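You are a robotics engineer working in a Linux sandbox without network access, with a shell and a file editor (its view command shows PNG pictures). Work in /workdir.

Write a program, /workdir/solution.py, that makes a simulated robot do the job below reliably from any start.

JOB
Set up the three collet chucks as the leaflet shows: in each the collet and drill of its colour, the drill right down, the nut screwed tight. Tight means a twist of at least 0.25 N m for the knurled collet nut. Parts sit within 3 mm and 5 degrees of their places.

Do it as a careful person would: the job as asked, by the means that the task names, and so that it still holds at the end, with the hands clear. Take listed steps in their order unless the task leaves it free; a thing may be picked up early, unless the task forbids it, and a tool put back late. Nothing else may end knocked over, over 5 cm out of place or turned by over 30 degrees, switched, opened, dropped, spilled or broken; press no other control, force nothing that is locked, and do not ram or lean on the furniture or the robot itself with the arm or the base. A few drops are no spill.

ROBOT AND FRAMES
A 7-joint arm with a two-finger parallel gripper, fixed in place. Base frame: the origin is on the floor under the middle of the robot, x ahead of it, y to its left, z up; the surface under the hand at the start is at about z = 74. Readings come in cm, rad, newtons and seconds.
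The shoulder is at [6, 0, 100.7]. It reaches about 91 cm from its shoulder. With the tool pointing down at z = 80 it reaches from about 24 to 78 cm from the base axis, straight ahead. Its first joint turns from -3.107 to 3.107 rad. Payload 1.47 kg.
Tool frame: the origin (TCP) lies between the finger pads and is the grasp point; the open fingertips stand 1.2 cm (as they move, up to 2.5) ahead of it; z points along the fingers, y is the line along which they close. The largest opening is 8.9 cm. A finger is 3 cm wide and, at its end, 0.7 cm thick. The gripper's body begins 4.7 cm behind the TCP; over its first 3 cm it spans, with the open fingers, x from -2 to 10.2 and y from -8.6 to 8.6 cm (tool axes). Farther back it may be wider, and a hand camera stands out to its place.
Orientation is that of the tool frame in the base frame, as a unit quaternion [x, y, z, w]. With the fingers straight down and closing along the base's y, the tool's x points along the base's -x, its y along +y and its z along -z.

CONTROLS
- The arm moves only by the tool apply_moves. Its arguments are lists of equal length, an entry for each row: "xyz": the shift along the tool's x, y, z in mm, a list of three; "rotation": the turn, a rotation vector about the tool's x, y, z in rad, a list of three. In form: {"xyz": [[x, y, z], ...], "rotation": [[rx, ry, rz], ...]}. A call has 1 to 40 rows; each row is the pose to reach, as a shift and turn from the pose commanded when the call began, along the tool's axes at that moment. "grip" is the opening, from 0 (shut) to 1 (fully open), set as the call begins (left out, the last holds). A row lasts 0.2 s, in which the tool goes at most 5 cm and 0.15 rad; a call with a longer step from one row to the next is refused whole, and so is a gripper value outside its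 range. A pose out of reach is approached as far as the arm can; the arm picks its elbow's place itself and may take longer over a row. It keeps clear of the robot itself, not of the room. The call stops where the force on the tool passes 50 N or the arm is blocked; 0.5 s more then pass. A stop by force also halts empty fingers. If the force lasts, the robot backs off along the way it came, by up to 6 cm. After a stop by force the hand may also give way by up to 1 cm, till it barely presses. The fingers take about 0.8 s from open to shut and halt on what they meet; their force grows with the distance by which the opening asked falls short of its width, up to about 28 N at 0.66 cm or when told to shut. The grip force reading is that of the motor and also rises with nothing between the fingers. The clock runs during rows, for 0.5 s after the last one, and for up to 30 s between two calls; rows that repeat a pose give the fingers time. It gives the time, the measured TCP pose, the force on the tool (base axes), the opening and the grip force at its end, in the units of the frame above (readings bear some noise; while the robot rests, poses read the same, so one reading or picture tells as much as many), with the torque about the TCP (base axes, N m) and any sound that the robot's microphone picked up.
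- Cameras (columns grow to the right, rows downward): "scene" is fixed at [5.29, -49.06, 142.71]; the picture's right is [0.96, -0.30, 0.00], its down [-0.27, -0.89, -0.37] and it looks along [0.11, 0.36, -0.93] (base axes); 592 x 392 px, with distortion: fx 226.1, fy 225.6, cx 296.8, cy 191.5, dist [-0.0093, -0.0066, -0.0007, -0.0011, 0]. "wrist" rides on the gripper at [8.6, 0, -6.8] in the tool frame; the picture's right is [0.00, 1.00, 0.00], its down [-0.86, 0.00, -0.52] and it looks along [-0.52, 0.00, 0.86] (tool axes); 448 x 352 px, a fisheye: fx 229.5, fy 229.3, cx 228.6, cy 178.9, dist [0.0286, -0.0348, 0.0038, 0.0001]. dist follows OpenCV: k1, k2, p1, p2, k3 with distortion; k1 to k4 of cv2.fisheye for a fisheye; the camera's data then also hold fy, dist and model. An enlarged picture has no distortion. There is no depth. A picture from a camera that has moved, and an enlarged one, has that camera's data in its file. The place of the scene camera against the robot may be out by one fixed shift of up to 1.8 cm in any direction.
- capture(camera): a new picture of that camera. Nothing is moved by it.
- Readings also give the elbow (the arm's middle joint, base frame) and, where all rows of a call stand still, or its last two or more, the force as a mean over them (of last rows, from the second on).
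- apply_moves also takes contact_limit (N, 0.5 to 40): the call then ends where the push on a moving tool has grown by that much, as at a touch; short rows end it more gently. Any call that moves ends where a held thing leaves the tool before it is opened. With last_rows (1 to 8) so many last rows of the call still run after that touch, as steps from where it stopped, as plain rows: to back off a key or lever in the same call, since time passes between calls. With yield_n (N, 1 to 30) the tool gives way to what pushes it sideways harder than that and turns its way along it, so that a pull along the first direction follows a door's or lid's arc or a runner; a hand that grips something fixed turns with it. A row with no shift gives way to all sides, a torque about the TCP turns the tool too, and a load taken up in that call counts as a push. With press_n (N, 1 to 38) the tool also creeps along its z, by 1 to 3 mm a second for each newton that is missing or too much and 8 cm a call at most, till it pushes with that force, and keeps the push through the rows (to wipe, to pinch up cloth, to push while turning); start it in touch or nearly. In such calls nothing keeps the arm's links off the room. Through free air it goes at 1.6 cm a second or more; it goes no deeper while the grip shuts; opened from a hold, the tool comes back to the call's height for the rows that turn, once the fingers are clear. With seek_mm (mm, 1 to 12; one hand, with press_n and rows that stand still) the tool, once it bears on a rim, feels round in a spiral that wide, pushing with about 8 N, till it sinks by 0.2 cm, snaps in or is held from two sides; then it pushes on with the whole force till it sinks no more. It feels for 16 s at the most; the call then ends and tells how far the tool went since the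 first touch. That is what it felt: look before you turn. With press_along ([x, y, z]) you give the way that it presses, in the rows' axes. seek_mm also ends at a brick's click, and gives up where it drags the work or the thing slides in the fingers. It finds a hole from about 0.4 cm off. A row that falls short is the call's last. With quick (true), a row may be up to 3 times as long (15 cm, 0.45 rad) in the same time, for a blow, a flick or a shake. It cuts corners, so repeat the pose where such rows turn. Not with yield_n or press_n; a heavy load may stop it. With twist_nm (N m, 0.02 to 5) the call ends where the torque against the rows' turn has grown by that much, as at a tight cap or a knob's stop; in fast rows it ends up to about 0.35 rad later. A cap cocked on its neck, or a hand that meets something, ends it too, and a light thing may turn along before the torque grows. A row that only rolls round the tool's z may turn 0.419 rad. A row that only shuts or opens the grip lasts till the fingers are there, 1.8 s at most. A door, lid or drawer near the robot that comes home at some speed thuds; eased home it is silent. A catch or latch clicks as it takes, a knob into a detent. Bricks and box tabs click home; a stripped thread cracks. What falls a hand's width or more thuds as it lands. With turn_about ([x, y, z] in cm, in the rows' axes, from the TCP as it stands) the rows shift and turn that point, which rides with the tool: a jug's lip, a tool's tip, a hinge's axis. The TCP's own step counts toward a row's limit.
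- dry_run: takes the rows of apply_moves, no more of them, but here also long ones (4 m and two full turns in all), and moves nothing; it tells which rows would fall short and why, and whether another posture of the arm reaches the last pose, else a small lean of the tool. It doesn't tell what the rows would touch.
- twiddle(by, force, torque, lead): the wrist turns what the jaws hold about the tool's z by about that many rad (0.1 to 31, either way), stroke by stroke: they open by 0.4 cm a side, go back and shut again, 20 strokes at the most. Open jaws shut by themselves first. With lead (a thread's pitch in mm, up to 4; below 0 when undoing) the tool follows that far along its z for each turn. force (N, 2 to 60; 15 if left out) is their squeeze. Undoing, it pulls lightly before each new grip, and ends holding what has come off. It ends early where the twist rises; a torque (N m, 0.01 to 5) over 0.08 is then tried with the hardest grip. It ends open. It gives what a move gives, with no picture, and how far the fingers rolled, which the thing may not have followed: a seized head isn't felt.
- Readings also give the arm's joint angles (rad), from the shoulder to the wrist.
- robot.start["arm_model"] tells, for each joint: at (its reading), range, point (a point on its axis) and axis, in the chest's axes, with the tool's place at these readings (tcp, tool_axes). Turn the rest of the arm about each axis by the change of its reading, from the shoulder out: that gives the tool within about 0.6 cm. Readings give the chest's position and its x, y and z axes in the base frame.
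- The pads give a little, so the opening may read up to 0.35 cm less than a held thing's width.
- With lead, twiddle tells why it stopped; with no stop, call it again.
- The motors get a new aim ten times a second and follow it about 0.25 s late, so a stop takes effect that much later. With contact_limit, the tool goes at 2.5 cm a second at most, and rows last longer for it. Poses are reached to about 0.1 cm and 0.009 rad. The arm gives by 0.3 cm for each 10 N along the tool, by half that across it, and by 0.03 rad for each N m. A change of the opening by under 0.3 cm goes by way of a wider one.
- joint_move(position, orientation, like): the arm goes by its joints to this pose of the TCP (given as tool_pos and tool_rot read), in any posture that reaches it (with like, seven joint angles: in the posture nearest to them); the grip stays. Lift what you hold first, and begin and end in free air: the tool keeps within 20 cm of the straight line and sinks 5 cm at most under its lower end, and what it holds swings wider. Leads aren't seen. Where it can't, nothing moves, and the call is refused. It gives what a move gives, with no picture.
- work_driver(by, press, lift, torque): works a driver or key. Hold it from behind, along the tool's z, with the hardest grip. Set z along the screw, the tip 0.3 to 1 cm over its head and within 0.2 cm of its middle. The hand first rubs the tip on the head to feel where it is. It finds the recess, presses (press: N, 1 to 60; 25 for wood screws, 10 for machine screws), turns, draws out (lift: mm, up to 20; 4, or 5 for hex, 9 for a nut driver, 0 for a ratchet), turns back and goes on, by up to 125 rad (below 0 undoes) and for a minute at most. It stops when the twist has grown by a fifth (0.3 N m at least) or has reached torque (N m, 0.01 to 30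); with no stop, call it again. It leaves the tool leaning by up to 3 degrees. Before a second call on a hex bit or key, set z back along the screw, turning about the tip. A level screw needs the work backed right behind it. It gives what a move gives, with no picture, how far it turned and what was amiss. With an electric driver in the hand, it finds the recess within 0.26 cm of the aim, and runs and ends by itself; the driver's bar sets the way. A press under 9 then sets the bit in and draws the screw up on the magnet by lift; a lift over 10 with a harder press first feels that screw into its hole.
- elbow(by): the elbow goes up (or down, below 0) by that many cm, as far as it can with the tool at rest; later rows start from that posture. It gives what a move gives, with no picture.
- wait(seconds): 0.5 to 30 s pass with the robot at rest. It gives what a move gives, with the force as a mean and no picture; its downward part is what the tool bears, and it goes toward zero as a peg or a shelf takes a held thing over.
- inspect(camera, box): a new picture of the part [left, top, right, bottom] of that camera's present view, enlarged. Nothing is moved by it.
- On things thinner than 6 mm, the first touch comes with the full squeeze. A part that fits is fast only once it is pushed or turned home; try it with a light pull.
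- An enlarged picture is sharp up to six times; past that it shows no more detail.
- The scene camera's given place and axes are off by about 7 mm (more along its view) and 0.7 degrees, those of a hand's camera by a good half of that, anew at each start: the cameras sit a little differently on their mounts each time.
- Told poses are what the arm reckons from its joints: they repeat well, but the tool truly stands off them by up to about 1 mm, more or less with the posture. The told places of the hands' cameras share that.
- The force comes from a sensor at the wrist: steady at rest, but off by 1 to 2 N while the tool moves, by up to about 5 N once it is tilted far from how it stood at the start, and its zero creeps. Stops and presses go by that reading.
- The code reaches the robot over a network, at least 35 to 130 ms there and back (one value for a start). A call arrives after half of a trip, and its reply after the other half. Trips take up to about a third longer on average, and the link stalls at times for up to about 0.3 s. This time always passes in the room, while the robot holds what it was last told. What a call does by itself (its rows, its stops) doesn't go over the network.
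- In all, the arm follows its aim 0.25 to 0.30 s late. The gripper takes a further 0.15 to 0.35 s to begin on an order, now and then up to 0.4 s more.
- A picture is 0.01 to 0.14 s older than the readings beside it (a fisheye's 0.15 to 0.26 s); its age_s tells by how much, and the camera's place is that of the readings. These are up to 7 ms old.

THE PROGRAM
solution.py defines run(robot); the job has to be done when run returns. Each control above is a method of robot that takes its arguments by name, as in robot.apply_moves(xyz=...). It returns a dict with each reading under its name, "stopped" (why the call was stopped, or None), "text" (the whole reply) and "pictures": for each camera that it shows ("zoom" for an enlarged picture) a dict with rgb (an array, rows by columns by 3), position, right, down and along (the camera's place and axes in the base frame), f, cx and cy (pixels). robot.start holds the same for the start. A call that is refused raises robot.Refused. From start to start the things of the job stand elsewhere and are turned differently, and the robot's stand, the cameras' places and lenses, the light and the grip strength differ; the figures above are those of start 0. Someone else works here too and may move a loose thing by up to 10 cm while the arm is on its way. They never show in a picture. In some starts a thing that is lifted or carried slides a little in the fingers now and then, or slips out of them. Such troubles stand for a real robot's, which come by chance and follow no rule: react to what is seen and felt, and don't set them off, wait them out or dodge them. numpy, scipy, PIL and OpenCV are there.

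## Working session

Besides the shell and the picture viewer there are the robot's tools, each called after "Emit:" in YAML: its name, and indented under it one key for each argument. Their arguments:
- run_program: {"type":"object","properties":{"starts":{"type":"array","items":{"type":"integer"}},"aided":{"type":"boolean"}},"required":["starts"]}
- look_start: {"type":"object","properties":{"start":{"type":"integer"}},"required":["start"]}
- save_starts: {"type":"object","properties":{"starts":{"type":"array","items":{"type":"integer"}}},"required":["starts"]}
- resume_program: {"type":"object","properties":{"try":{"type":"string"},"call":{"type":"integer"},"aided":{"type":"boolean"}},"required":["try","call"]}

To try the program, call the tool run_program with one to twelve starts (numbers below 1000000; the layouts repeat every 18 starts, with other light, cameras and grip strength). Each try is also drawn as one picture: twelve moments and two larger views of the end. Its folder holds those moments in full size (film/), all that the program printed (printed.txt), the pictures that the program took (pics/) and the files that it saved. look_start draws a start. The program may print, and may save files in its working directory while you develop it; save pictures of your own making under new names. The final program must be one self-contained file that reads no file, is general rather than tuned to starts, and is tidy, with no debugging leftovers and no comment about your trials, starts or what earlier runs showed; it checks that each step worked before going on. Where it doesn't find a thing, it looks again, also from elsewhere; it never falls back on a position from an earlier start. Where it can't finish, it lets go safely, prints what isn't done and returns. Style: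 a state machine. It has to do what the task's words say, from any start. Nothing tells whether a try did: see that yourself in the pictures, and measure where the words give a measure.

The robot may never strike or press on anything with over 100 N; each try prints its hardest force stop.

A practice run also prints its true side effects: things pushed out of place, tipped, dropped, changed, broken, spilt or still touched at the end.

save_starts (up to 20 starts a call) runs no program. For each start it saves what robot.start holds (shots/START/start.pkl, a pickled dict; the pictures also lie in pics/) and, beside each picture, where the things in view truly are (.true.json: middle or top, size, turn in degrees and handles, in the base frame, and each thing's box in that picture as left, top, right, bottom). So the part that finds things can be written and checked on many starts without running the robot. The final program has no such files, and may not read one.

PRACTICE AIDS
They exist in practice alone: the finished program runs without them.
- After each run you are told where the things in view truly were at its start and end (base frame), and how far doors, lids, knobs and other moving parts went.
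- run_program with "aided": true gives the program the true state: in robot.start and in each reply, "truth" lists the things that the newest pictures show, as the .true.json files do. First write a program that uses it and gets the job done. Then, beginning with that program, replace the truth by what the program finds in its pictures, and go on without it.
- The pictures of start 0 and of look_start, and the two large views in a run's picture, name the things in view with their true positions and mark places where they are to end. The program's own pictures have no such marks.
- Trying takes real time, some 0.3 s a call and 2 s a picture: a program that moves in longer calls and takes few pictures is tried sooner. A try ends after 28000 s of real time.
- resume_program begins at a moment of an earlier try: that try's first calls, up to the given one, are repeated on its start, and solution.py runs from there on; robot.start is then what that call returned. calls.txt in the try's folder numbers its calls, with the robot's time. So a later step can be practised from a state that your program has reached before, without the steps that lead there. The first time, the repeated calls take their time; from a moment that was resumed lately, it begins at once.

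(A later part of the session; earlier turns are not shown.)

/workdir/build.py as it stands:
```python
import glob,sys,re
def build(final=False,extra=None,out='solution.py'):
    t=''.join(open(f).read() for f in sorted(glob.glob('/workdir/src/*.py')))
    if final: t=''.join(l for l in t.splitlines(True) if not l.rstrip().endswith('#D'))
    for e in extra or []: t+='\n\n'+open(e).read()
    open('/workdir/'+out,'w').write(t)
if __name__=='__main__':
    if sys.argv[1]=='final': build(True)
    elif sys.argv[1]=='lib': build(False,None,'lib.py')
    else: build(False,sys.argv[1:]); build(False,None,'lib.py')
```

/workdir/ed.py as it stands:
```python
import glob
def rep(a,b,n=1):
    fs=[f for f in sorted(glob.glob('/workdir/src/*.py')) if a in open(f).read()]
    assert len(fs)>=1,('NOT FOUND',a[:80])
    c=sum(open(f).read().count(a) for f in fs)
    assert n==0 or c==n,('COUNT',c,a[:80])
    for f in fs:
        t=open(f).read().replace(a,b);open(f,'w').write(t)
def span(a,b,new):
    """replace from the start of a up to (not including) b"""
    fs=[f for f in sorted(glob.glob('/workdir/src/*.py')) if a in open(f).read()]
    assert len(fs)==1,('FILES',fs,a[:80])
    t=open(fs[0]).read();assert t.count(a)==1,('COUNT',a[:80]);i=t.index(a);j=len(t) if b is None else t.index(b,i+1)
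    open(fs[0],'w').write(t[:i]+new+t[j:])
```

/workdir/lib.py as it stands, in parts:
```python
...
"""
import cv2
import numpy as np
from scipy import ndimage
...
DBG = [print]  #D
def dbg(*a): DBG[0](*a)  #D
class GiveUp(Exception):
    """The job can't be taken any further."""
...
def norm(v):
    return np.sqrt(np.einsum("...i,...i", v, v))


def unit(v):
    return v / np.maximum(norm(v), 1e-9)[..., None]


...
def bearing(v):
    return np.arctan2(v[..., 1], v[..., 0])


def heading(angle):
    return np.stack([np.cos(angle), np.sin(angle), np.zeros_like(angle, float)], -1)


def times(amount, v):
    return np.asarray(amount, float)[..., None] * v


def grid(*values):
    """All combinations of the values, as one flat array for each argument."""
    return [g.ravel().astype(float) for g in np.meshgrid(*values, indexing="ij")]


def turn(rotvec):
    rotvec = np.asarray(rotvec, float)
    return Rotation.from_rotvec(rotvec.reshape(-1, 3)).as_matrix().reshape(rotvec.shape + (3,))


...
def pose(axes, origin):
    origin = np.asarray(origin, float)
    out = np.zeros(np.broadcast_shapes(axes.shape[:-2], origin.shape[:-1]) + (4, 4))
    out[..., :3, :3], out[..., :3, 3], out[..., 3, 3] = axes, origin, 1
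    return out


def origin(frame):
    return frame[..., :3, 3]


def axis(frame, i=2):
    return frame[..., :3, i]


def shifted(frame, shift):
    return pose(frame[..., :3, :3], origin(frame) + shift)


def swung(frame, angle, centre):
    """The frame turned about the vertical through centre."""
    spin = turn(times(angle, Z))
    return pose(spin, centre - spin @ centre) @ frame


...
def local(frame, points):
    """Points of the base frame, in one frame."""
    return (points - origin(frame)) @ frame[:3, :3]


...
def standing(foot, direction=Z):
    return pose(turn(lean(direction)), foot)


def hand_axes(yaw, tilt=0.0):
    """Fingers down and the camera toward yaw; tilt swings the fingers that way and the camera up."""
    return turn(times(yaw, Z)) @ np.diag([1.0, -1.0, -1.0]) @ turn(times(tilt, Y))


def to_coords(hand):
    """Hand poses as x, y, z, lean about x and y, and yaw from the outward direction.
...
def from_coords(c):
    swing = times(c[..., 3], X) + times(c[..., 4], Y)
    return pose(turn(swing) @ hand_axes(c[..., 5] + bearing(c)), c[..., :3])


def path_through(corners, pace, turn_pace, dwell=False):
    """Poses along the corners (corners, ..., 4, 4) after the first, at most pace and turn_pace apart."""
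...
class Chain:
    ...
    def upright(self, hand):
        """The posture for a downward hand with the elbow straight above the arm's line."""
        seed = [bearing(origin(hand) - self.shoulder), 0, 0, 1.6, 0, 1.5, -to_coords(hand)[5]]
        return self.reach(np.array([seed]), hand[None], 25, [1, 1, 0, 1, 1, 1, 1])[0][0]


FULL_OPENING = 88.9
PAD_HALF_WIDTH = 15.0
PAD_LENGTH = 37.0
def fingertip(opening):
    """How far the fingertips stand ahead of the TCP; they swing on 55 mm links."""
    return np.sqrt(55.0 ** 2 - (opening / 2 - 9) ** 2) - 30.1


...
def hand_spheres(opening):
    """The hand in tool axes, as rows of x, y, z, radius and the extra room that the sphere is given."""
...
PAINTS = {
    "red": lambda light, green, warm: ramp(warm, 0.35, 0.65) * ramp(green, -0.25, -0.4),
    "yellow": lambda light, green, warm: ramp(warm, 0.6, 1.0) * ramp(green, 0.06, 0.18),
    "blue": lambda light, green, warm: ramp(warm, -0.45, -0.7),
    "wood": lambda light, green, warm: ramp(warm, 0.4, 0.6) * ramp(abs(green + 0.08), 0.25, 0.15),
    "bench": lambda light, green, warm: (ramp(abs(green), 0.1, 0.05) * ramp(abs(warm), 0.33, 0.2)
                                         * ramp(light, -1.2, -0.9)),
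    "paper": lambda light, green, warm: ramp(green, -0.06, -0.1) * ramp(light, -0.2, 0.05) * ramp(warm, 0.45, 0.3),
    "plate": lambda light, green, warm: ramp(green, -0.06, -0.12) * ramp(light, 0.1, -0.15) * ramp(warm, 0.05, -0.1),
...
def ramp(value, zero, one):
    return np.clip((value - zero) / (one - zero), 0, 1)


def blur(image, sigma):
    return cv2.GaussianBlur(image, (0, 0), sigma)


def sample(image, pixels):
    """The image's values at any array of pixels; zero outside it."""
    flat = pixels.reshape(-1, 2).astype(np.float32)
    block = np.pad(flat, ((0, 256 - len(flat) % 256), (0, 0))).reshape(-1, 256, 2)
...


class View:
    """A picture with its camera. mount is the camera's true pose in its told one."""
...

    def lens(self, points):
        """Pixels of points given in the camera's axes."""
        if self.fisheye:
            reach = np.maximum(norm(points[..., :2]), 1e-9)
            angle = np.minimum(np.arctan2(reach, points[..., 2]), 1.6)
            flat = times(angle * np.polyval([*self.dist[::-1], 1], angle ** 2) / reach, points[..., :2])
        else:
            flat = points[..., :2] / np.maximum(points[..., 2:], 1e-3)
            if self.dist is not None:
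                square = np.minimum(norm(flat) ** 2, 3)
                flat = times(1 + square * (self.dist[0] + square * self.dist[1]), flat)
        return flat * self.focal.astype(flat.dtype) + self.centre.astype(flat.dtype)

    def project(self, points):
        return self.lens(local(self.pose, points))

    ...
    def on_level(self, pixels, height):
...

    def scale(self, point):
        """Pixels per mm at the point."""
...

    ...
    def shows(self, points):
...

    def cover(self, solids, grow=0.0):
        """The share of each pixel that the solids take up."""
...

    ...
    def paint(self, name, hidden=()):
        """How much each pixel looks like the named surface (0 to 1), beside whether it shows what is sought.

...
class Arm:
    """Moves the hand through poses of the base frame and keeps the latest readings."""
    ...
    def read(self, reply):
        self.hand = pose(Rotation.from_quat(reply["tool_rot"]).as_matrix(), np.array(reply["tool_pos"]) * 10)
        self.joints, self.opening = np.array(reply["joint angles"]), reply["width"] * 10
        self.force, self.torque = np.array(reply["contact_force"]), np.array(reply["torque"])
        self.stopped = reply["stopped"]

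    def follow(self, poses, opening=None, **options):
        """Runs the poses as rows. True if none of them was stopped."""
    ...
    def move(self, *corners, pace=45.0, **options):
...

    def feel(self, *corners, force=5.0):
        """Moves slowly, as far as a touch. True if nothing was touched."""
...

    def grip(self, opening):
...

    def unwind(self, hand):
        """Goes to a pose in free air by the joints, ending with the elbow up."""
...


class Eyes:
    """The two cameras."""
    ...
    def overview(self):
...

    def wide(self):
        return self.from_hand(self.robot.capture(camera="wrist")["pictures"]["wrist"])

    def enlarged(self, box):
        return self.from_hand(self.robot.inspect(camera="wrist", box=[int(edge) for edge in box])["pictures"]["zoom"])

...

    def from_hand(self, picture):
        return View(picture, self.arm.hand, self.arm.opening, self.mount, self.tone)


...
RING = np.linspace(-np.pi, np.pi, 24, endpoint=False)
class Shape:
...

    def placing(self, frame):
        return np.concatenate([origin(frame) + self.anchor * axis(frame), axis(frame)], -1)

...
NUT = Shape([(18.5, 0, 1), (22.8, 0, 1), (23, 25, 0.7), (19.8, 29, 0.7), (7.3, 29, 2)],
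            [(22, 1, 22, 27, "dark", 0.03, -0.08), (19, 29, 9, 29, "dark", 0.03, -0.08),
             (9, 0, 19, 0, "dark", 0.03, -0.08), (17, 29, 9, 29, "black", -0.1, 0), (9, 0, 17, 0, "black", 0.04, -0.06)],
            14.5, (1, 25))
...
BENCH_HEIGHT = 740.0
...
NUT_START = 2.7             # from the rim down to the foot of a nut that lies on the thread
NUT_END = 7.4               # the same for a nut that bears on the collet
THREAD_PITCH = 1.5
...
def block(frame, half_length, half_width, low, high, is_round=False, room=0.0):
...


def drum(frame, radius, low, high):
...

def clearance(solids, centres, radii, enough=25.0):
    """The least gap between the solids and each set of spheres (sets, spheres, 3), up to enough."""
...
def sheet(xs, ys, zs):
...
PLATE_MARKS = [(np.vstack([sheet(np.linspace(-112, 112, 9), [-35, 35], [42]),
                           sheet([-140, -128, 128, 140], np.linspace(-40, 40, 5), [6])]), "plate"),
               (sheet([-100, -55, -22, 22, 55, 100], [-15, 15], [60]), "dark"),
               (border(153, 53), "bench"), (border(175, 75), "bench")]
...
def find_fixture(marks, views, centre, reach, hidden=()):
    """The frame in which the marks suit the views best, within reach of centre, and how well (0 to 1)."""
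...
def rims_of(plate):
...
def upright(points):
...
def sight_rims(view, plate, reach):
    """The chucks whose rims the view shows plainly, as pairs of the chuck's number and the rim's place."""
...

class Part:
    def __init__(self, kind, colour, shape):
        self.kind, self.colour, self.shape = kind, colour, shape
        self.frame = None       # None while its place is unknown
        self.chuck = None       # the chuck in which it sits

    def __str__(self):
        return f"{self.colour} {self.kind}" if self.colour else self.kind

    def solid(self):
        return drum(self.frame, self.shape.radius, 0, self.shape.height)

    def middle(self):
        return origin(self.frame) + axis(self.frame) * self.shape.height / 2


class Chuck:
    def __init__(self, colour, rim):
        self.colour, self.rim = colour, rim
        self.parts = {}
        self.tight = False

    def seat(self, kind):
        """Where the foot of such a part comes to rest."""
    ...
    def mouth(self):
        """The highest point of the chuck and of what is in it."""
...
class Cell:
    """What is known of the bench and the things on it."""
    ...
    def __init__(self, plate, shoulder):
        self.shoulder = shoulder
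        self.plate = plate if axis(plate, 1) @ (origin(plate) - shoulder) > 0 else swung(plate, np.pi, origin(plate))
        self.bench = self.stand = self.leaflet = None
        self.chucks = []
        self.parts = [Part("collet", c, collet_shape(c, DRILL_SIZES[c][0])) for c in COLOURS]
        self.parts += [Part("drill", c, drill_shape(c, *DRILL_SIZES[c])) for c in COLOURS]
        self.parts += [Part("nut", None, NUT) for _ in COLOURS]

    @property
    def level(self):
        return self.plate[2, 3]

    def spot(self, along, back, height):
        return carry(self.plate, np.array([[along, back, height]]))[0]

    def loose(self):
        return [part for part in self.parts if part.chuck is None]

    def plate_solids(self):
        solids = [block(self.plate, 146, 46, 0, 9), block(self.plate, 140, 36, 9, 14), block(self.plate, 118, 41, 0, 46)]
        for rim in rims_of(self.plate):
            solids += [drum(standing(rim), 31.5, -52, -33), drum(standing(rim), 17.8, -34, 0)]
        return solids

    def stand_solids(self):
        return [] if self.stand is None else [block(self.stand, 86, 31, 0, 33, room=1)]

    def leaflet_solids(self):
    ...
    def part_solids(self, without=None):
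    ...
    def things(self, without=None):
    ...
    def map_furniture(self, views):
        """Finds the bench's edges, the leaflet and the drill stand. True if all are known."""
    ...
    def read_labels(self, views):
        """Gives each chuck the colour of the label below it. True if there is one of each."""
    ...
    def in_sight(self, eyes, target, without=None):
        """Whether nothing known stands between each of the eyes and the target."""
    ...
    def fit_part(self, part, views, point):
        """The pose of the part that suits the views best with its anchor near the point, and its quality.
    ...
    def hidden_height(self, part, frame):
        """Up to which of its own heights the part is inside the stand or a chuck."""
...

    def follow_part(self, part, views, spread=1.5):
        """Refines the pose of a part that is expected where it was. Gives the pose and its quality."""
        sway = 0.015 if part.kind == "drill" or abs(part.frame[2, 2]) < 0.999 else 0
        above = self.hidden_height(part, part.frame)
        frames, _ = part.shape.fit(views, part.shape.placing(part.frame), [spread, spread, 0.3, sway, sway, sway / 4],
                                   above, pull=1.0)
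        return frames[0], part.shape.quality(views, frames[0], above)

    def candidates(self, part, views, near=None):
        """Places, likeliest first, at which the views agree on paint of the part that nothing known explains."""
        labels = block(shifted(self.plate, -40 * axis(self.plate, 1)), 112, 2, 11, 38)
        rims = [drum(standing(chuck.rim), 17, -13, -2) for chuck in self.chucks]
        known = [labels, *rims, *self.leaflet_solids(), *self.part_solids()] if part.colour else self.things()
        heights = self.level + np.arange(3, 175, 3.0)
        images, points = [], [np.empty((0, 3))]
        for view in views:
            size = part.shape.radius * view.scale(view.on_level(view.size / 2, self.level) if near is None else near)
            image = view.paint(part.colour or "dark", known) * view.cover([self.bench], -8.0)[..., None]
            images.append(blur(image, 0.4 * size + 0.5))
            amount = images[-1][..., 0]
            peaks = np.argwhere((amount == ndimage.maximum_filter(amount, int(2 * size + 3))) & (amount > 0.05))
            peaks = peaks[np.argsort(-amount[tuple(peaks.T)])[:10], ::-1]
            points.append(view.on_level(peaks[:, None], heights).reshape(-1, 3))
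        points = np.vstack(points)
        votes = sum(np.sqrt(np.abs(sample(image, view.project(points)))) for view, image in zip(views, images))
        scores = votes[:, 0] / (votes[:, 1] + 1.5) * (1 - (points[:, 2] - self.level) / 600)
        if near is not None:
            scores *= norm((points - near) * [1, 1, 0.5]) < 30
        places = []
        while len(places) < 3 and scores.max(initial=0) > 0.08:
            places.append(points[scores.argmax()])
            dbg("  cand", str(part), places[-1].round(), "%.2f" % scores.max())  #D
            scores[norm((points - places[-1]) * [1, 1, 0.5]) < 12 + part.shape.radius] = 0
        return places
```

```bash
cd /workdir && cat > e3.py <<'E'
from ed import *
rep('''    "paper": lambda''','''    "clutter": lambda *tones: 1 - PAINTS["bench"](*tones),
    "paper": lambda''')
span('''    def candidates(self, part''',None,'''    def blobs(self, views, paint, radius, known, count):
        """Places, likeliest first, at which the views agree on paint that the known solids don't explain."""
        heights = self.level + np.arange(3, 175, 3.0)
        images, points = [], []
        for view in views:
            size = radius * view.scale(view.on_level(view.size / 2, self.level))
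            images.append(blur(view.paint(paint, known) * view.cover([self.bench], -8.0)[..., None], 0.4 * size + 0.5))
            amount = images[-1][..., 0]
            peaks = np.argwhere((amount == ndimage.maximum_filter(amount, int(2 * size + 3))) & (amount > 0.05))
            peaks = peaks[np.unique(peaks // int(2 * size + 3), axis=0, return_index=True)[1]]
            points.append(view.on_level(peaks[:, None, ::-1], heights).reshape(-1, 3))
        points = np.vstack(points)
        votes = sum(np.sqrt(np.abs(sample(image, view.project(points)))) for view, image in zip(views, images))
        scores = votes[:, 0] / (votes[:, 1] + 1) * (1 - (points[:, 2] - self.level) / 600)
        places = []
        while len(places) < count and scores.max(initial=0) > 0.15:
            places.append(points[scores.argmax()])
            dbg("  blob", paint, places[-1].round(), "%.2f" % scores.max())  #D
            scores[norm((points - places[-1]) * [1, 1, 0.3]) < 20 + radius] = 0
        return places

    def unexplained(self, views):
        """Places on the bench at which there is something that isn't known."""
        return self.blobs(views, "clutter", 12.0, self.things(), 14)

    def identify(self, views, spot):
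        """Gives a pose to each missing part that all the views show near the spot."""
        for part in self.missing():
            labels = block(shifted(self.plate, -40 * axis(self.plate, 1)), 112, 2, 11, 38)
            rims = [drum(standing(chuck.rim), 17, -13, -2) for chuck in self.chucks]
            known = [labels, *rims, *self.leaflet_solids(), *self.part_solids()] if part.colour else self.things()
            for point in self.blobs(views, part.colour or "dark", part.shape.radius, known, 3):
                if norm((point - spot)[:2]) < 80 and all(view.shows(point) for view in views):
                    frame, quality = self.fit_part(part, views, point)
                    dbg("  fit", str(part), origin(frame).round(1), axis(frame).round(2), "q %.2f" % quality)  #D
                    if quality > self.GOOD_FIT:
                        part.frame = frame
                        break
''')
rep('''    def plate_solids(self):''','''    def missing(self):
        return [part for part in self.parts if part.frame is None]

    def plate_solids(self):''')
rep('block(self.stand, 86, 31, 0, 33, room=1)','block(self.stand, 90, 32, 0, 33, room=1)')
rep('''    def placing(self, frame):''','''    def spheres(self):
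        """Rows of x, y, z and radius that fill the solid roughly."""
        size = min(self.radius, 6.0)
        angle, height = grid(RING[::2] if self.radius > size else [0],
                             np.linspace(0.7 * size, self.height - 0.7 * size, int(self.height / size)))
        return np.c_[(self.radius - size) * heading(angle) + times(height, Z), np.full(len(angle), size)]

    def placing(self, frame):''')
rep('''        self.stopped = reply["stopped"]
''','''        self.stopped, self.settled = reply["stopped"], False
        DBG[1:] = [reply]  #D
        if self.stopped or "heard" in reply["text"] or "reach" in reply["text"]: dbg("   !", self.stopped, [l for l in reply["text"].splitlines() if "heard" in l or "reach" in l])  #D

    def settle(self):
        if not self.settled:
            self.read(self.robot.wait(seconds=0.5))
            self.settled = True
''')
rep('''    def wide(self):
        return''','''    def wide(self):
        self.arm.settle()
        return''')
span('''    def enlarged(self, box):''','''    def from_hand''','''    def camera(self, hands):
        return hands @ self.on_hand @ self.mount

    def close_up(self, points, margin=12.0):
        """An enlarged picture of the points and of margin mm round them."""
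        self.arm.settle()
        around = (np.atleast_2d(points)[:, None] + margin * np.vstack([np.eye(3), -np.eye(3)])).reshape(-1, 3)
        pixels = np.clip(self.lens.lens(local(self.camera(self.arm.hand), around)), 0, self.lens.size)
        half = np.clip(np.ptp(pixels, axis=0) / 2, 38, 130)
        middle = np.clip((pixels.min(0) + pixels.max(0)) / 2, half, self.lens.size - half)
        box = [int(edge) for edge in (*(middle - half), *(middle + half))]
        return self.from_hand(self.robot.inspect(camera="wrist", box=box)["pictures"]["zoom"])

''')
E
python3 e3.py
cat > src/50_plan.py <<'E'


# ---------------------------------------------------------------- planning

YAW_LIMIT = 2.85
TIGHT_GAP = 2.0             # the least room round the hand where it grips
TRAVEL_GAP = 8.0            # and on its way


def spins(frame, angles=RING):
    """The frame of a part in each of its turns about its own axis; in the first, y is level."""
    direction = axis(frame)
    axes = turn(bearing(direction) * Z) @ turn(np.arccos(np.clip(direction[2], -1, 1)) * Y)
    return pose(axes @ turn(times(angles, Z)), origin(frame))


def grips_on(shape, tilts, heights, depths, offsets):
    """Hand poses in a part's frame that take it between the pads, and the length along which the pads touch it.

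    The point at that height on the part's axis lies depth ahead of the TCP and offset toward the camera."""
    tilt, height, depth, offset = grid(tilts, heights, depths, offsets)
    axes = hand_axes(0 * tilt, tilt)
    grips = pose(axes, times(height, Z) - times(depth, axes[..., 2]) - times(offset, axes[..., 0]))
    side = carry(np.linalg.inv(grips), times(np.arange(*shape.sides), Z))
    behind = fingertip(2 * shape.radius) - side[..., 2]
    return grips, ((np.abs(side[..., 0]) < PAD_HALF_WIDTH) & (behind > 1.5) & (behind < PAD_LENGTH)).sum(1)


def held(shape, grip):
    """The spheres of a gripped part, in tool axes."""
    spheres = shape.spheres()
    return np.c_[local(grip, spheres[:, :3]), spheres[:, 3]]


class Transfer:
    """One way of taking a part to a target pose."""

    def __init__(self, part, chuck, target, grip, pick, place, opening):
        self.part, self.chuck, self.target = part, chuck, target
        self.grip, self.pick, self.place, self.opening = grip, pick, place, opening
        self.route = None

    def hover(self):
        """The hand's pose with the part just clear of its target."""
        depth = 0 if self.chuck is None else self.chuck.mouth()[2] - self.target[2, 3]
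        return shifted(self.place, Z * (depth + (24 if self.part.kind == "drill" else 13)))


class Planner:
    """Chooses poses and paths that the arm can reach without touching anything."""

    APPROACH = 50.0

    def __init__(self, arm, eyes, cell):
        self.arm, self.chain, self.eyes, self.cell = arm, arm.chain, eyes, cell

    def room(self, hands, opening, without=None, load=np.empty((0, 4))):
        """The gap between the hand, with its load, and the nearest solid."""
        spheres = hand_spheres(opening)
        spheres = np.vstack([np.c_[spheres[:, :3], spheres[:, 3] + spheres[:, 4]], load])
        solids = self.cell.solids(without)
        return np.concatenate([[], *(clearance(solids, carry(hands[i:i + 1000], spheres[:, :3]), spheres[:, 3], 15.0)
                                     for i in range(0, len(hands), 1000))])

    def strain(self, hands):
        """The price of holding each pose; infinite where it is out of reach."""
        slack, yaw = self.chain.slack(hands), np.abs(to_coords(hands)[..., 5])
        tilt = np.arccos(np.clip(-hands[..., 2, 2], -1, 1))
        price = tilt + 2 * ramp(slack, 35, 0) + ramp(yaw, 2.2, 3.2)
        return np.where((slack > 4) & (yaw < YAW_LIMIT) & (tilt < 1.65), price, np.inf)

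    def rehearse(self, joints, corners):
        """The posture after following the corners, or None if the arm falls short or comes near something."""
        joints, limbs = joints[None], []
        for goal in path_through(corners, 45.0, 0.2):
            joints, miss, points = self.chain.reach(joints, goal[None])
            if miss[0] > 3:
                return None
            limbs.append(np.vstack([np.linspace(points[0, 3], points[0, 5], 8), points[0, 6:]]))
        return joints[0] if clearance(self.cell.solids(), np.array(limbs), 68.0).min() > 0 else None

    def route(self, joints, start, goal, opening, without=None, load=np.empty((0, 4))):
        """The corners of a free way from start to goal and the posture at its end, or None."""
        top = max(start[2, 3], goal[2, 3])

        def raised(hand, rise):
            return [shifted(hand, Z * (top + rise - hand[2, 3]))] if top + rise > hand[2, 3] + 1 else []

        ways = [[]] + [raised(start, rise) + raised(goal, rise) for rise in (0, 40, 90, 160)]
        between = self.home(to_coords(np.array([start, goal]))[:, 5].mean())
        ways += [raised(start, rise) + [between] + raised(goal, rise) for rise in (0, 90)]
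        needed = min(TRAVEL_GAP, max(self.room(np.array([start, goal]), opening, without, load).min() - 1, -3))
        for way in ways:
            corners = [start, *way, goal]
            if self.room(path_through(corners, 10.0, 0.08), opening, without, load).min() > needed:
                posture = self.rehearse(joints, corners)
                if posture is not None:
                    return corners[1:], posture
        return None

    def home(self, yaw, along=0.0, height=330.0):
        return from_coords(np.r_[self.cell.spot(along, -130, height), 0, 0, yaw])

    def effort(self, start, goals):
        change = to_coords(goals) - to_coords(start)
        return norm(change[..., :3]) / 500 + norm(change[..., 3:]) / 3

    def viewpoints(self, points, earlier=(), without=None, slants=(0.4, 0.95)):
        """Hand poses, best first, that see the points at a slant and from another side than the earlier views."""
        middle = points.mean(0)
        side, slant, distance, yaw, tilt = grid(RING, [slants[0] + 0.15, slants[1] - 0.15], [290, 370],
                                                [-0.7, 0, 0.7], [-0.4, 0, 0.4])
        eyes = middle + times(distance * np.sin(slant), heading(side)) + times(distance * np.cos(slant), Z)
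        axes = hand_axes(side + yaw, tilt)
        hands = np.concatenate([[self.arm.aim], pose(axes, eyes - axes @ origin(self.eyes.on_hand))])
        cameras = self.eyes.camera(hands)
        offsets = origin(cameras) - middle
        slant = np.arccos(unit(offsets)[:, 2])
        pixels = self.eyes.lens.lens(carry(np.linalg.inv(cameras), points))
        good = (np.abs(pixels / self.eyes.lens.size - [0.5, 0.38]) < [0.3, 0.24]).all((1, 2))
        good &= (slant > slants[0]) & (slant < slants[1]) & (norm(offsets) < 430) & (hands[:, 2, 3] > self.cell.level + 165)
        for view in earlier:
            good &= unit(offsets) @ unit(origin(view.pose) - middle) < np.cos(0.6)
        hidden = np.mean([~self.cell.in_sight(origin(cameras), point, without) for point in points], 0)
        price = self.strain(hands) + self.effort(self.arm.aim, hands) + 10 * hidden + norm(offsets) / 400 - slant
        hands = hands[np.argsort(np.where(good, price, np.inf))[:min((good & np.isfinite(price)).sum(), 60)]]
        return hands[self.room(hands, FULL_OPENING) > 14]

    def prices(self, part, hands, opening):
        """The price of gripping or letting go of the part with each hand pose; infinite if that can't be done."""
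        price = self.strain(hands)
        for width in (opening, 2 * part.shape.radius):
            able = np.isfinite(price)
            gap = self.room(hands[able], width, part)
            price[able] += np.where(gap > TIGHT_GAP, 3 / np.maximum(gap, TIGHT_GAP), np.inf)
        return price

    def grips(self, part, opening, thorough):
        """Grips that hold the part well and leave it room, with their prices."""
        shape = part.shape
        tilts = np.arange(-12, 12) * np.pi / 12 if thorough else np.arange(-4, 5) * np.pi / 12
        heights = np.linspace(shape.sides[1] - 7, max(shape.sides[0] + 6, shape.sides[1] - 47), 4)
        depths = fingertip(2 * shape.radius) - np.array([2.8, 5, 9, 15] if thorough else [5, 9, 15])
        grips, touch = grips_on(shape, tilts, heights, depths, [-8, 0, 8] if thorough else [0])
        spheres = hand_spheres(opening)
        gap = clearance([drum(np.eye(4), shape.radius, 0, shape.height)], carry(grips, spheres[:, :3]), spheres[:, 3])
        good = (gap > 2.5) & (touch > 9)
        return grips[good], 2 * ramp(touch[good], 24 if part.kind == "drill" else 19, 9)

    def transfer(self, part, targets, chuck=None):
        """The best way to take the part to the first of the target poses that it can be taken to, or None."""
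        for thorough, spare in ((False, 14), (True, 14), (True, 7)):
            opening = 2 * part.shape.radius + spare
            grips, price = self.grips(part, opening, thorough)
            picks = spins(part.frame) @ grips[:, None]
            price = self.prices(part, picks, opening) + price[:, None]
            able = np.isfinite(price).any(1)
            grips, picks, price = grips[able], picks[able], price[able] + 0.3 * self.effort(self.arm.aim, picks)[able]
            for target in targets if able.any() else ():
                places = spins(target) @ grips[:, None]
                swing = np.abs(to_coords(picks)[:, :, None, 5] - to_coords(places)[:, None, :, 5])
                total = price[:, :, None] + self.prices(part, places, opening)[:, None] + 0.3 * swing
                for _ in range(25):
                    g, i, j = np.unravel_index(total.argmin(), total.shape)
                    if not np.isfinite(total[g, i, j]):
                        break
                    plan = Transfer(part, chuck, target, grips[g], picks[g, i], places[g, j], opening)
                    if self.complete(plan):
                        dbg("  plan", thorough, spare, _, "%.1f" % total[g, i, j], "grip", origin(grips[g]).round(), "pick", to_coords(plan.pick)[3:].round(2), "place", to_coords(plan.place)[3:].round(2), len(plan.route))  #D
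                        return plan
                    alike = axis(grips) @ axis(grips[g]) > 0.99
                    total[alike, i] += 0.7
                    total[alike, :, j] += 0.7
                    total[alike, i, j] = np.inf
        return None

    def complete(self, plan):
        """Rehearses the whole transfer and gives it its route. False if some stretch can't be gone."""
        above = shifted(plan.pick, self.APPROACH * Z)
        arrival = self.route(self.arm.joints, self.arm.aim, above, plan.opening)
        joints = arrival and self.rehearse(arrival[1], [above, plan.pick])
        plan.route = None if joints is None else self.delivery(plan, joints, plan.pick)
        return plan.route is not None

    def delivery(self, plan, joints, start):
        """The corners by which the gripped part is lifted and brought over its target from the front, or None."""
        part, width, load = plan.part, 2 * plan.part.shape.radius, held(plan.part.shape, plan.grip)
        lifts = shifted(start, times(np.arange(55, 200, 15), Z))
        free = clearance(self.cell.things(part), carry(lifts, load[:, :3]), load[:, 3]) > 12
        corners = [lifts[free.argmax()]]
        joints = self.rehearse(joints, [start, *corners])
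        gate = shifted(plan.hover(), -70 * axis(self.cell.plate, 1))
        in_front = local(self.cell.plate, origin(start))[1] < 0 or norm((origin(start) - origin(gate))[:2]) > 150
        for goal in [gate, plan.hover()] if plan.chuck and in_front else [plan.hover()]:
            way = None if joints is None else self.route(joints, corners[-1], goal, width, part, load)
            if way is None:
                return None
            corners, joints = corners + way[0], way[1]
        return None if self.rehearse(joints, [plan.hover(), plan.place]) is None else corners

    def parking(self, part):
        """Poses on free spots of the bench in which the part may be easier to take: upright, else lying."""
        spots = carry(self.cell.plate, sheet(np.arange(-240, 241, 40), np.arange(-260, -120, 40), [0]))
        free = clearance(self.cell.things(part), spots[:, None] + 20 * Z, 0.0, 110.0)
        outward = spots - self.chain.shoulder
        spot = spots[np.argmax(free - 0.2 * np.abs(norm(outward[:, :2]) - 520) - 0.05 * norm(spots - part.middle()))]
        lying = [standing(spot + part.shape.radius * Z - way * part.shape.height / 2, way)
                 for way in heading(bearing(spot - self.chain.shoulder) + np.array([2, 1, 3, 0]) * np.pi / 2)]
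        return lying if part.kind == "drill" else [standing(spot), *lying]

    def stroke(self, chuck):
        """Hand poses that turn the chuck's nut clockwise as far as there is room, and the opening to go back with."""
        nut = chuck.parts["nut"]
        opening = 2 * NUT.radius + 10
        grips, touch = grips_on(NUT, np.arange(-7, 8) * 0.11, np.arange(22, 41, 3), [0], [0])
        hands = spins(standing(chuck.rim - NUT_END * Z), -np.arange(0, 4 * np.pi, 0.1)) @ grips[touch > 8, None]
        price = np.tile(self.prices(nut, hands[:, :63], opening), 2) + 2 * ramp(touch[touch > 8], 18, 8)[:, None]
        for steps in (24, 18, 13, 9, 6):
            worst = np.lib.stride_tricks.sliding_window_view(price, steps + 1, 1)[:, :63].max(2)
            for _ in range(12):
                g, i = np.unravel_index(worst.argmin(), worst.shape)
                if not np.isfinite(worst[g, i]):
                    break
                poses = hands[g, i:i + steps + 1]
                above = shifted(poses[0], Z * (chuck.mouth()[2] - chuck.rim[2]))
                arrival = self.route(self.arm.joints, self.arm.aim, above, opening)
                if arrival and self.rehearse(arrival[1], [above, *poses, *poses[::-1]]) is not None:
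                    dbg("  stroke", steps, _, "%.1f" % worst[g, i], to_coords(poses[0]).round(2), to_coords(poses[-1])[3:].round(2))  #D
                    return poses, opening
                worst[:, max(i - 2, 0):i + 3] += 0.5
                worst[g] += 0.5
        return None
E
cat > src/60_job.py <<'E'


# ---------------------------------------------------------------- the job

class State(Enum):
    FIND_PLATE, MAP, CALIBRATE, SURVEY, CHOOSE, GRASP, CARRY, PLACE, CHECK, TIGHTEN, FINISH, DONE = range(12)


class Job:
    """The state machine. Each state is the method of the same name, and returns the next state."""

    TWIST = 0.42
    ATTEMPTS = 14

    def __init__(self, robot):
        self.arm = Arm(robot)
        self.eyes = Eyes(robot, self.arm)
        self.cell = self.planner = self.plan = None
        self.map_views = []

    def run(self):
        state = State.FIND_PLATE
        while state is not State.DONE:
            dbg(state.name, self.plan.part if self.plan and state.value > 4 else "")  #D
            state = getattr(self, state.name.lower())()

    def travel(self, goal, opening=FULL_OPENING):
        """Takes the empty hand to the goal by a free way. False if there is none or it didn't arrive."""
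        arm = self.arm
        if self.planner.effort(arm.aim, goal) < 1e-6:
            return abs(arm.opening - opening) < 3 or arm.grip(opening)
        way = self.planner.route(arm.joints, arm.aim, goal, opening)
        return way is not None and arm.move(*way[0], opening=opening) and norm(origin(arm.hand) - origin(goal)) < 4

    def look_at(self, points, earlier=(), without=None, **options):
        """Brings the camera to where it sees the points. False if it can't be."""
        return any(self.travel(hand) for hand in self.planner.viewpoints(points, earlier, without, **options)[:12])

    def go_home(self):
        """Goes up in front of the plate and brings the elbow back over the arm."""
        home = self.planner.home(np.clip(to_coords(self.arm.aim)[5], -2.6, 2.6))
        if self.travel(home) and np.abs(self.arm.chain.upright(home) - self.arm.joints).max() > 0.3:
            self.arm.unwind(home)

    def find_plate(self):
        arm, eyes = self.arm, self.eyes
        under = arm.chain.shoulder * [1, 1, 0] + BENCH_HEIGHT * Z
        for swing in (0.5, -1.0, 1.5, None):
            plate, fit = find_fixture(PLATE_MARKS, [eyes.overview(), eyes.wide()], under, 900)
            if fit > 0.5:
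                self.cell = Cell(plate, arm.chain.shoulder)
                self.planner = Planner(arm, eyes, self.cell)
                arm.unwind(self.planner.home(-np.copysign(2.6, arm.joints[6]), height=360))
                return State.MAP
            if swing:
                arm.move(swung(arm.aim, swing, origin(arm.aim)))
        raise GiveUp("the plate with the chucks isn't to be seen")

    def map(self):
        arm, eyes, cell = self.arm, self.eyes, self.cell
        side = np.sign(to_coords(arm.aim)[5])
        self.map_views = [eyes.wide()]
        eyes.tone = self.map_views[0].tone
        for along, yaw in ((-140, 2.6), (140, 2.0), (60, 1.2), (-60, 0.4), (0, -1.2)):
            arm.move(self.planner.home(side * yaw, along))
            self.map_views.append(eyes.wide())
            if len(self.map_views) > 2:
                plate, fit = find_fixture(PLATE_MARKS, self.map_views, origin(cell.plate), 100)
                cell.set_plate(plate)
                if fit > 0.5 and cell.map_furniture(self.map_views):
                    return State.CALIBRATE
        raise GiveUp("the bench, the leaflet and the drill stand can't all be made out")

    def calibrate(self):
        """Sights the chucks from many sides, which gives both their places and how the camera sits."""
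        eyes, cell = self.eyes, self.cell
        side, sightings, reach = np.sign(to_coords(self.arm.aim)[5]), [], 15
        for yaw, tilt, slant, distance in ((2.7, 0, 0.4, 220), (1.6, 0.5, 0.15, 200), (1.57, 0, 0.5, 170),
                                           (1.0, -0.4, 0.1, 200), (0, 0, 0.3, 280), (0, 0.5, 0.3, 170),
                                           (-1.0, -0.4, 0.1, 200), (-1.57, 0, 0.5, 170), (-1.6, 0.5, 0.15, 200),
                                           (-2.7, 0, 0.3, 300)):
            rims = rims_of(cell.plate)
            axes = hand_axes(bearing(rims[1]) + side * yaw, tilt)
            sight = np.array([-np.sin(slant), 0, np.cos(slant)])
            hands = pose(axes, rims[1] - (origin(eyes.on_hand) + times(distance + np.arange(0, 121, 30), sight)) @ axes.T)
            hands = hands[np.isfinite(self.planner.strain(hands)) & (self.planner.room(hands, FULL_OPENING) > 14)
                          & (hands[:, 2, 3] > cell.level + 165)]
            if len(hands) and self.travel(hands[0]):
                view = eyes.close_up(rims, 30 + reach)
                sightings += [(view, *sight) for sight in sight_rims(view, cell.plate, reach)]
                if len(sightings) >= 6:
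                    eyes.mount, cell.plate, miss = calibrate(sightings, cell.plate)
                    reach = 9
        if len(sightings) < 10 or miss > 1.0:
            raise GiveUp("the chucks can't be located well enough")
        dbg("cal", len(sightings), "%.2f" % miss, origin(cell.plate).round(1), origin(eyes.mount).round(1))  #D
        for view in self.map_views:
            view.remount(eyes.mount)
        cell.bench = None
        if not (cell.map_furniture(self.map_views) and cell.read_labels(self.map_views)):
            raise GiveUp("the chucks' labels can't be read")
        return State.SURVEY

    def confirm(self, part, spread=1.5):
        """Looks whether the part is where it is thought to be; if not, it counts as missing."""
        views = []
        for _ in range(2):
            if self.look_at(self.cell.showing(part), views, part):
                views.append(self.eyes.close_up(self.cell.showing(part), part.shape.radius + 15))
                frame, quality = self.cell.follow_part(part, views[-1:], spread)
                dbg("  confirm", str(part), (origin(frame) - origin(part.frame)).round(1), "q %.2f" % quality)  #D
                if quality > Cell.GOOD_FIT:
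                    part.frame = frame
                    return True
        part.frame = None
        return False

    def examine(self, spot, extent):
        """Looks closely, from two sides, for missing parts round the spot."""
        views = []
        for _ in range(2):
            if self.look_at(spot + extent, views):
                views.append(self.eyes.close_up(spot + extent, 75))
        if views:
            self.cell.identify(views, spot)

    def survey(self):
        """Finds the missing parts: in the stand, then on ever more of the bench, then on the plate."""
        cell, views, tried = self.cell, [], []
        row = np.array([[-55.0], [0], [55]])
        if self.plan is None:
            self.examine(origin(cell.stand) + 70 * Z, row * axis(cell.stand, 0))
        for part in cell.loose():
            if part.frame is not None and self.plan is not None:
                self.confirm(part)
        for places in ([(200, -50), (0, -80), (-280, -30), (-200, 80)], [(-420, -200), (0, 90), (0, -260), (380, -120)]):
            if not cell.missing():
                break
            for along, back in places:
                if self.look_at(cell.spot(along, back, 0)[None], views[-1:], slants=(0.0, 0.75)):
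                    views.append(self.eyes.wide())
            for _ in range(10):
                spots = [spot for spot in cell.unexplained(views) if all(norm(spot - old) > 30 for old in tried)]
                if not spots or not cell.missing():
                    break
                tried.append(spots[0])
                self.examine(spots[0], np.zeros((1, 3)))
        for frame, height in ((cell.stand, 50), (cell.plate, 80)):
            if cell.missing():
                self.examine(origin(frame) + height * Z, row * axis(frame, 0))
        return State.CHOOSE

    def choose(self):
        """Picks the next step in the leaflet's order and plans it."""
        cell = self.cell
        if any("nut" in chuck.parts and not chuck.tight for chuck in cell.chucks):
            return State.TIGHTEN
        steps = [(kind, chuck) for kind in ("collet", "drill", "nut") for chuck in cell.chucks if kind not in chuck.parts]
        if not steps:
            return State.FINISH
        kind, chuck = steps[0]
        chuck.attempts += 1
        if chuck.attempts > self.ATTEMPTS:
            raise GiveUp(f"the {kind} won't go into the {chuck.colour} chuck")
        parts = [part for part in cell.loose() if part.kind == kind and part.colour in (None, chuck.colour)
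                 and part.frame is not None]
        if not parts:
            chuck.attempts += 4
            return State.SURVEY
        parts.sort(key=lambda part: norm(part.middle() - chuck.rim) - 300 * part.frame[2, 2])
        if np.abs(self.arm.joints[2]) > 0.7:
            self.go_home()
        for part in parts:
            self.plan = (self.planner.transfer(part, [standing(chuck.seat(kind))], chuck)
                         or self.planner.transfer(part, self.planner.parking(part)))
            if self.plan:
                return State.GRASP
        raise GiveUp(f"the hand can't get at the {parts[0]}")

    def holding(self):
        return abs(self.arm.opening - 2 * self.plan.part.shape.radius + 0.8) < 3.0

    def withdraw(self, rise):
        """Lets go and rises clear."""
        self.arm.grip(max(self.plan.opening, self.arm.opening))
        self.arm.move(shifted(self.arm.aim, rise * Z))

    def lost(self):
        """The part has left the hand, or isn't where the fingers sought it."""
        dbg("  LOST", round(self.arm.opening, 1))  #D
        self.plan.part.frame = None
        self.withdraw(max(20.0, self.cell.level + 170 - self.arm.aim[2, 3]))
        return State.SURVEY

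    def grasp(self):
        arm, plan, part = self.arm, self.plan, self.plan.part
        if not self.travel(shifted(plan.pick, Planner.APPROACH * Z), plan.opening):
            self.go_home()
            return State.CHOOSE
        view = self.eyes.close_up(self.cell.showing(part), part.shape.radius + 20)
        frame, quality = self.cell.follow_part(part, [view])
        dbg("  pregrasp", (origin(frame) - origin(part.frame)).round(1), "q %.2f" % quality)  #D
        if quality < Cell.GOOD_FIT - 0.1:
            return self.lost()
        pick = shifted(plan.pick, (part.shape.placing(frame) - part.shape.placing(part.frame))[:3] * [1, 1, 0])
        if not arm.feel(shifted(pick, 35 * Z), pick):
            if arm.hand[2, 3] > pick[2, 3] + 3:
                return self.lost()
            arm.move(shifted(arm.aim, 1.2 * Z))
        arm.grip(0)
        dbg("  gripped", round(arm.opening, 1), arm.force, (origin(arm.hand) - origin(pick)).round(1))  #D
        if not self.holding():
            return self.lost()
        part.frame = None
        return State.CARRY

    def carry(self):
        if not (self.arm.move(*self.plan.route) and self.holding()):
            return self.lost()
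        return State.PLACE

    def aim_part(self):
        """Sees how the part sits in the fingers and moves the plan's end to suit."""
        plan, shape = self.plan, self.plan.part.shape
        expected = np.linalg.inv(plan.grip)
        view = self.eyes.close_up(carry(self.arm.hand @ expected, times([0, shape.height], Z)), shape.radius + 14)
        view.ride()
        frame = sight_in_hand(shape, view, expected)
        dbg("  inhand", (origin(frame) - origin(expected)).round(1), (axis(frame) - axis(expected)).round(3), "q %.2f" % shape.quality([view], frame))  #D
        seat = plan.place @ expected
        plan.grip = np.linalg.inv(pose(turn(np.cross(axis(expected), axis(frame))) @ expected[:3, :3], origin(frame)))
        plan.place = seat @ plan.grip

    def place(self):
        arm, plan = self.arm, self.plan
        self.aim_part()
        if not self.holding():
            return self.lost()
        arm.feel(shifted(plan.hover(), -5 * Z), shifted(plan.place, -3 * Z))
        short = arm.hand[2, 3] - plan.place[2, 3]
        dbg("  down", (origin(arm.hand) - origin(plan.place)).round(1), arm.force, round(arm.opening, 1))  #D
        if plan.chuck and short > 2 and self.holding():
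            arm.follow([arm.aim] * 2, press_n=10, seek_mm=5, press_along=(-arm.aim[2, :3]).tolist())
            dbg("  sought", (origin(arm.hand) - origin(plan.place)).round(1), arm.force, round(arm.opening, 1))  #D
        self.withdraw(max(plan.hover()[2, 3] - arm.aim[2, 3], 0) + 35)
        return State.CHECK

    def check(self):
        plan, part = self.plan, self.plan.part
        part.frame = plan.target
        if not self.confirm(part):
            return State.SURVEY
        self.cell.take_stock()
        return State.CHOOSE

    def tighten(self):
        arm = self.arm
        chuck = next(chuck for chuck in self.cell.chucks if "nut" in chuck.parts and not chuck.tight)
        stroke = self.planner.stroke(chuck)
        if stroke is None:
            raise GiveUp(f"there is no room to turn the nut of the {chuck.colour} chuck")
        poses, opening = stroke
        clear = chuck.mouth()[2] - chuck.rim[2]
        high, turned = NUT_END - NUT_START, 0.0
        if not (self.travel(shifted(poses[0], clear * Z), opening) and arm.feel(shifted(poses[0], high * Z))):
            raise GiveUp(f"the hand can't get at the nut of the {chuck.colour} chuck")
        while turned < 32 and not chuck.tight:
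            angles = turned + 0.1 * np.arange(len(poses))
            rows = shifted(poses, times(np.maximum(high - angles * THREAD_PITCH / (2 * np.pi), 0), Z))
            before = arm.torque[2]
            arm.grip(0)
            dbg("  regrip", round(arm.opening, 1), arm.force, arm.torque)  #D
            finished = arm.follow(rows[1:], twist_nm=self.TWIST)
            reached = np.argmax((rows[:, :3, :3] * arm.hand[:3, :3]).sum((1, 2)))
            turned = angles[reached]
            chuck.tight = not finished and arm.torque[2] - before > 0.3
            dbg("  turned %.1f" % turned, arm.force, arm.torque, round(arm.opening, 1))  #D
            arm.grip(opening)
            if not chuck.tight:
                arm.follow(shifted(poses[reached::-1], (rows[reached, 2, 3] - poses[0, 2, 3]) * Z))
        arm.move(shifted(arm.aim, (clear + 10) * Z))
        if not chuck.tight:
            raise GiveUp(f"the nut of the {chuck.colour} chuck doesn't come tight")
        return State.CHOOSE

    def finish(self):
        self.go_home()
        return State.DONE


def run(robot):
    Job(robot).run()
E
cat > e4.py <<'E'
from ed import *
rep('import cv2\n','from enum import Enum\n\nimport cv2\n')
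rep('''        self.plate = plate if axis(plate, 1) @ (origin(plate) - shoulder) > 0 else swung(plate, np.pi, origin(plate))
''','''        self.set_plate(plate)
''')
rep('''    @property
    def level(self):''','''    def set_plate(self, plate):
        """The plate's y is made to point away from the robot."""
        self.plate = plate if axis(plate, 1) @ (origin(plate) - self.shoulder) > 0 else swung(plate, np.pi, origin(plate))

    @property
    def level(self):''')
rep('''    def plate_solids(self):''','''    def take_stock(self):
        """Books each part that sits right down in a chuck that wants it."""
        for part in self.loose():
            for chuck in self.chucks:
                if (part.frame is not None and part.colour in (None, chuck.colour) and part.kind not in chuck.parts
                        and norm(origin(part.frame) - chuck.seat(part.kind)) < 2.5 and part.frame[2, 2] > 0.998):
                    chuck.parts[part.kind], chuck.attempts = part, 0
                    part.chuck, part.frame = chuck, standing(chuck.seat(part.kind))

    def plate_solids(self):''')
rep('''        self.tight = False
''','''        self.tight = False
        self.attempts = 0       # at the present step
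''')
rep('''    def follow_part(self''','''    def showing(self, part):
        """Points along the stretch of the part that is in the open."""
        low = max(self.hidden_height(part, part.frame), 0)
        return carry(part.frame, times(np.linspace(low + 4, part.shape.height, 3), Z))

    def follow_part(self''')
rep('''    def lens(self, points):''','''    def remount(self, mount):
        self.pose, self.cache = self.told @ mount, {}

    def ride(self):
        """Makes this a view in the tool's frame."""
        self.pose, self.hand, self.cache = np.linalg.inv(self.hand) @ self.pose, np.eye(4), {}

    def lens(self, points):''')
rep('''class Part:''','''def sight_in_hand(shape, view, expected):
    """The pose of a gripped part in the tool's frame; it may have slid or swivelled between the pads."""
    spreads = np.outer([1, 4], [1, 0, 1, 0.015, 0, 0.015]) + [0, 0.3, 0, 0, 0.003, 0]
    frames, scores = shape.fit([view], np.tile(shape.placing(expected), (2, 1)), spreads, pull=1.0)
    return frames[int(scores[1] > scores[0] + 0.1 * abs(scores[0]))]


class Part:''')
E
python3 e4.py
cat > dev.py <<'E'
import pickle,time,traceback
def run(robot):
    np.set_printoptions(suppress=True,precision=3,linewidth=200)
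    log=[];f=open('dbg.txt','w');truth={};t0=time.time();J=[]
    def out(*a):
        t=DBG[1].get('t',0) if len(DBG)>1 else 0
        print('%6.1f p%d'%(t,len(log)-1),*a,file=f,flush=True)
        if a[0] in State.__members__ and J and J[0].cell:
            j=J[0];c=j.cell
            states.append(dict(state=a[0],npic=len(log),t=t,aim=j.arm.aim,joints=j.arm.joints,plate=c.plate,stand=c.stand,leaflet=c.leaflet,bench=c.bench and (c.bench.frame,c.bench.half),parts=[(p.frame,p.chuck and c.chucks.index(p.chuck)) for p in c.parts],plan=j.plan and dict(part=c.parts.index(j.plan.part),grip=j.plan.grip,pick=j.plan.pick,place=j.plan.place,opening=j.plan.opening)))
    states=[];DBG[0]=out
    orig=View.__init__
    def init(self,picture,hand,opening,mount=np.eye(4),tone=None):
        orig(self,picture,hand,opening,mount,tone);log.append(dict(pic=picture,hand=hand,w=opening))
    View.__init__=init
    try:
        J.append(Job(robot));J[0].run()
    except Exception as e:
        out(traceback.format_exc());print('EXC',repr(e)[:200])
    out('real %.0f cpu %.0f'%(time.time()-t0,time.process_time()))
    for l in log: l['pic']=dict(l['pic'],rgb=cv2.imencode('.png',l['pic']['rgb'])[1])
    pickle.dump(dict(log=log,states=states,M=J[0].eyes.mount,tone=J[0].eyes.tone,start={k:v for k,v in robot.start.items() if k!='pictures'}),open('log.pkl','wb'))
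E
python3 build.py dev.py && python3 -c "import solution" && df -h /workdir | tail -1
```

```text
/dev/vda        252G  1.9G   80G   3% /
```

Emit:
run_program:
  starts: [2]

```text
start 2: the program ran to its end; ended at 480 s after 297 calls; force stops 0; side effects: none; picture: runs/016_start2/film.png
truly, at the start (base frame, cm): red-banded collet middle [39.3, -18.7, 76.0], turned -141.0 degrees; red-banded drill middle [14.8, -81.6, 79.3], turned -106.0 degrees; yellow-banded collet middle [56.2, -23.2, 76.0], turned 65.0 degrees; yellow-banded drill middle [17.8, -71.0, 79.9], turned -106.0 degrees; blue-banded collet middle [25.1, -28.9, 76.0], turned -133.0 degrees; blue-banded drill middle [16.3, -76.3, 80.4], turned -106.0 degrees; knurled collet nut middle [47.9, -37.7, 75.4], turned -165.0 degrees; knurled collet nut middle [54.6, -30.9, 75.4], turned 103.0 degrees; knurled collet nut middle [70.0, -24.8, 75.4], turned 77.0 degrees
truly, at the end (base frame, cm): red-banded collet middle [40.3, -26.1, 76.0], turned -147.0 degrees; red-banded drill middle [14.8, -81.6, 79.3], turned -106.0 degrees; yellow-banded collet middle [56.2, -23.2, 76.0], turned 65.0 degrees; yellow-banded drill middle [17.8, -71.0, 79.9], turned -106.0 degrees; blue-banded collet middle [25.1, -28.9, 76.0], turned -133.0 degrees; blue-banded drill middle [16.3, -76.3, 80.4], turned -106.0 degrees; knurled collet nut middle [47.9, -37.7, 75.4], turned -165.0 degrees; knurled collet nut middle [54.6, -30.9, 75.4], turned 103.0 degrees; knurled collet nut middle [70.0, -24.8, 75.4], turned 77.0 degrees
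EXC GiveUp("the collet won't go into the red chuck")
```

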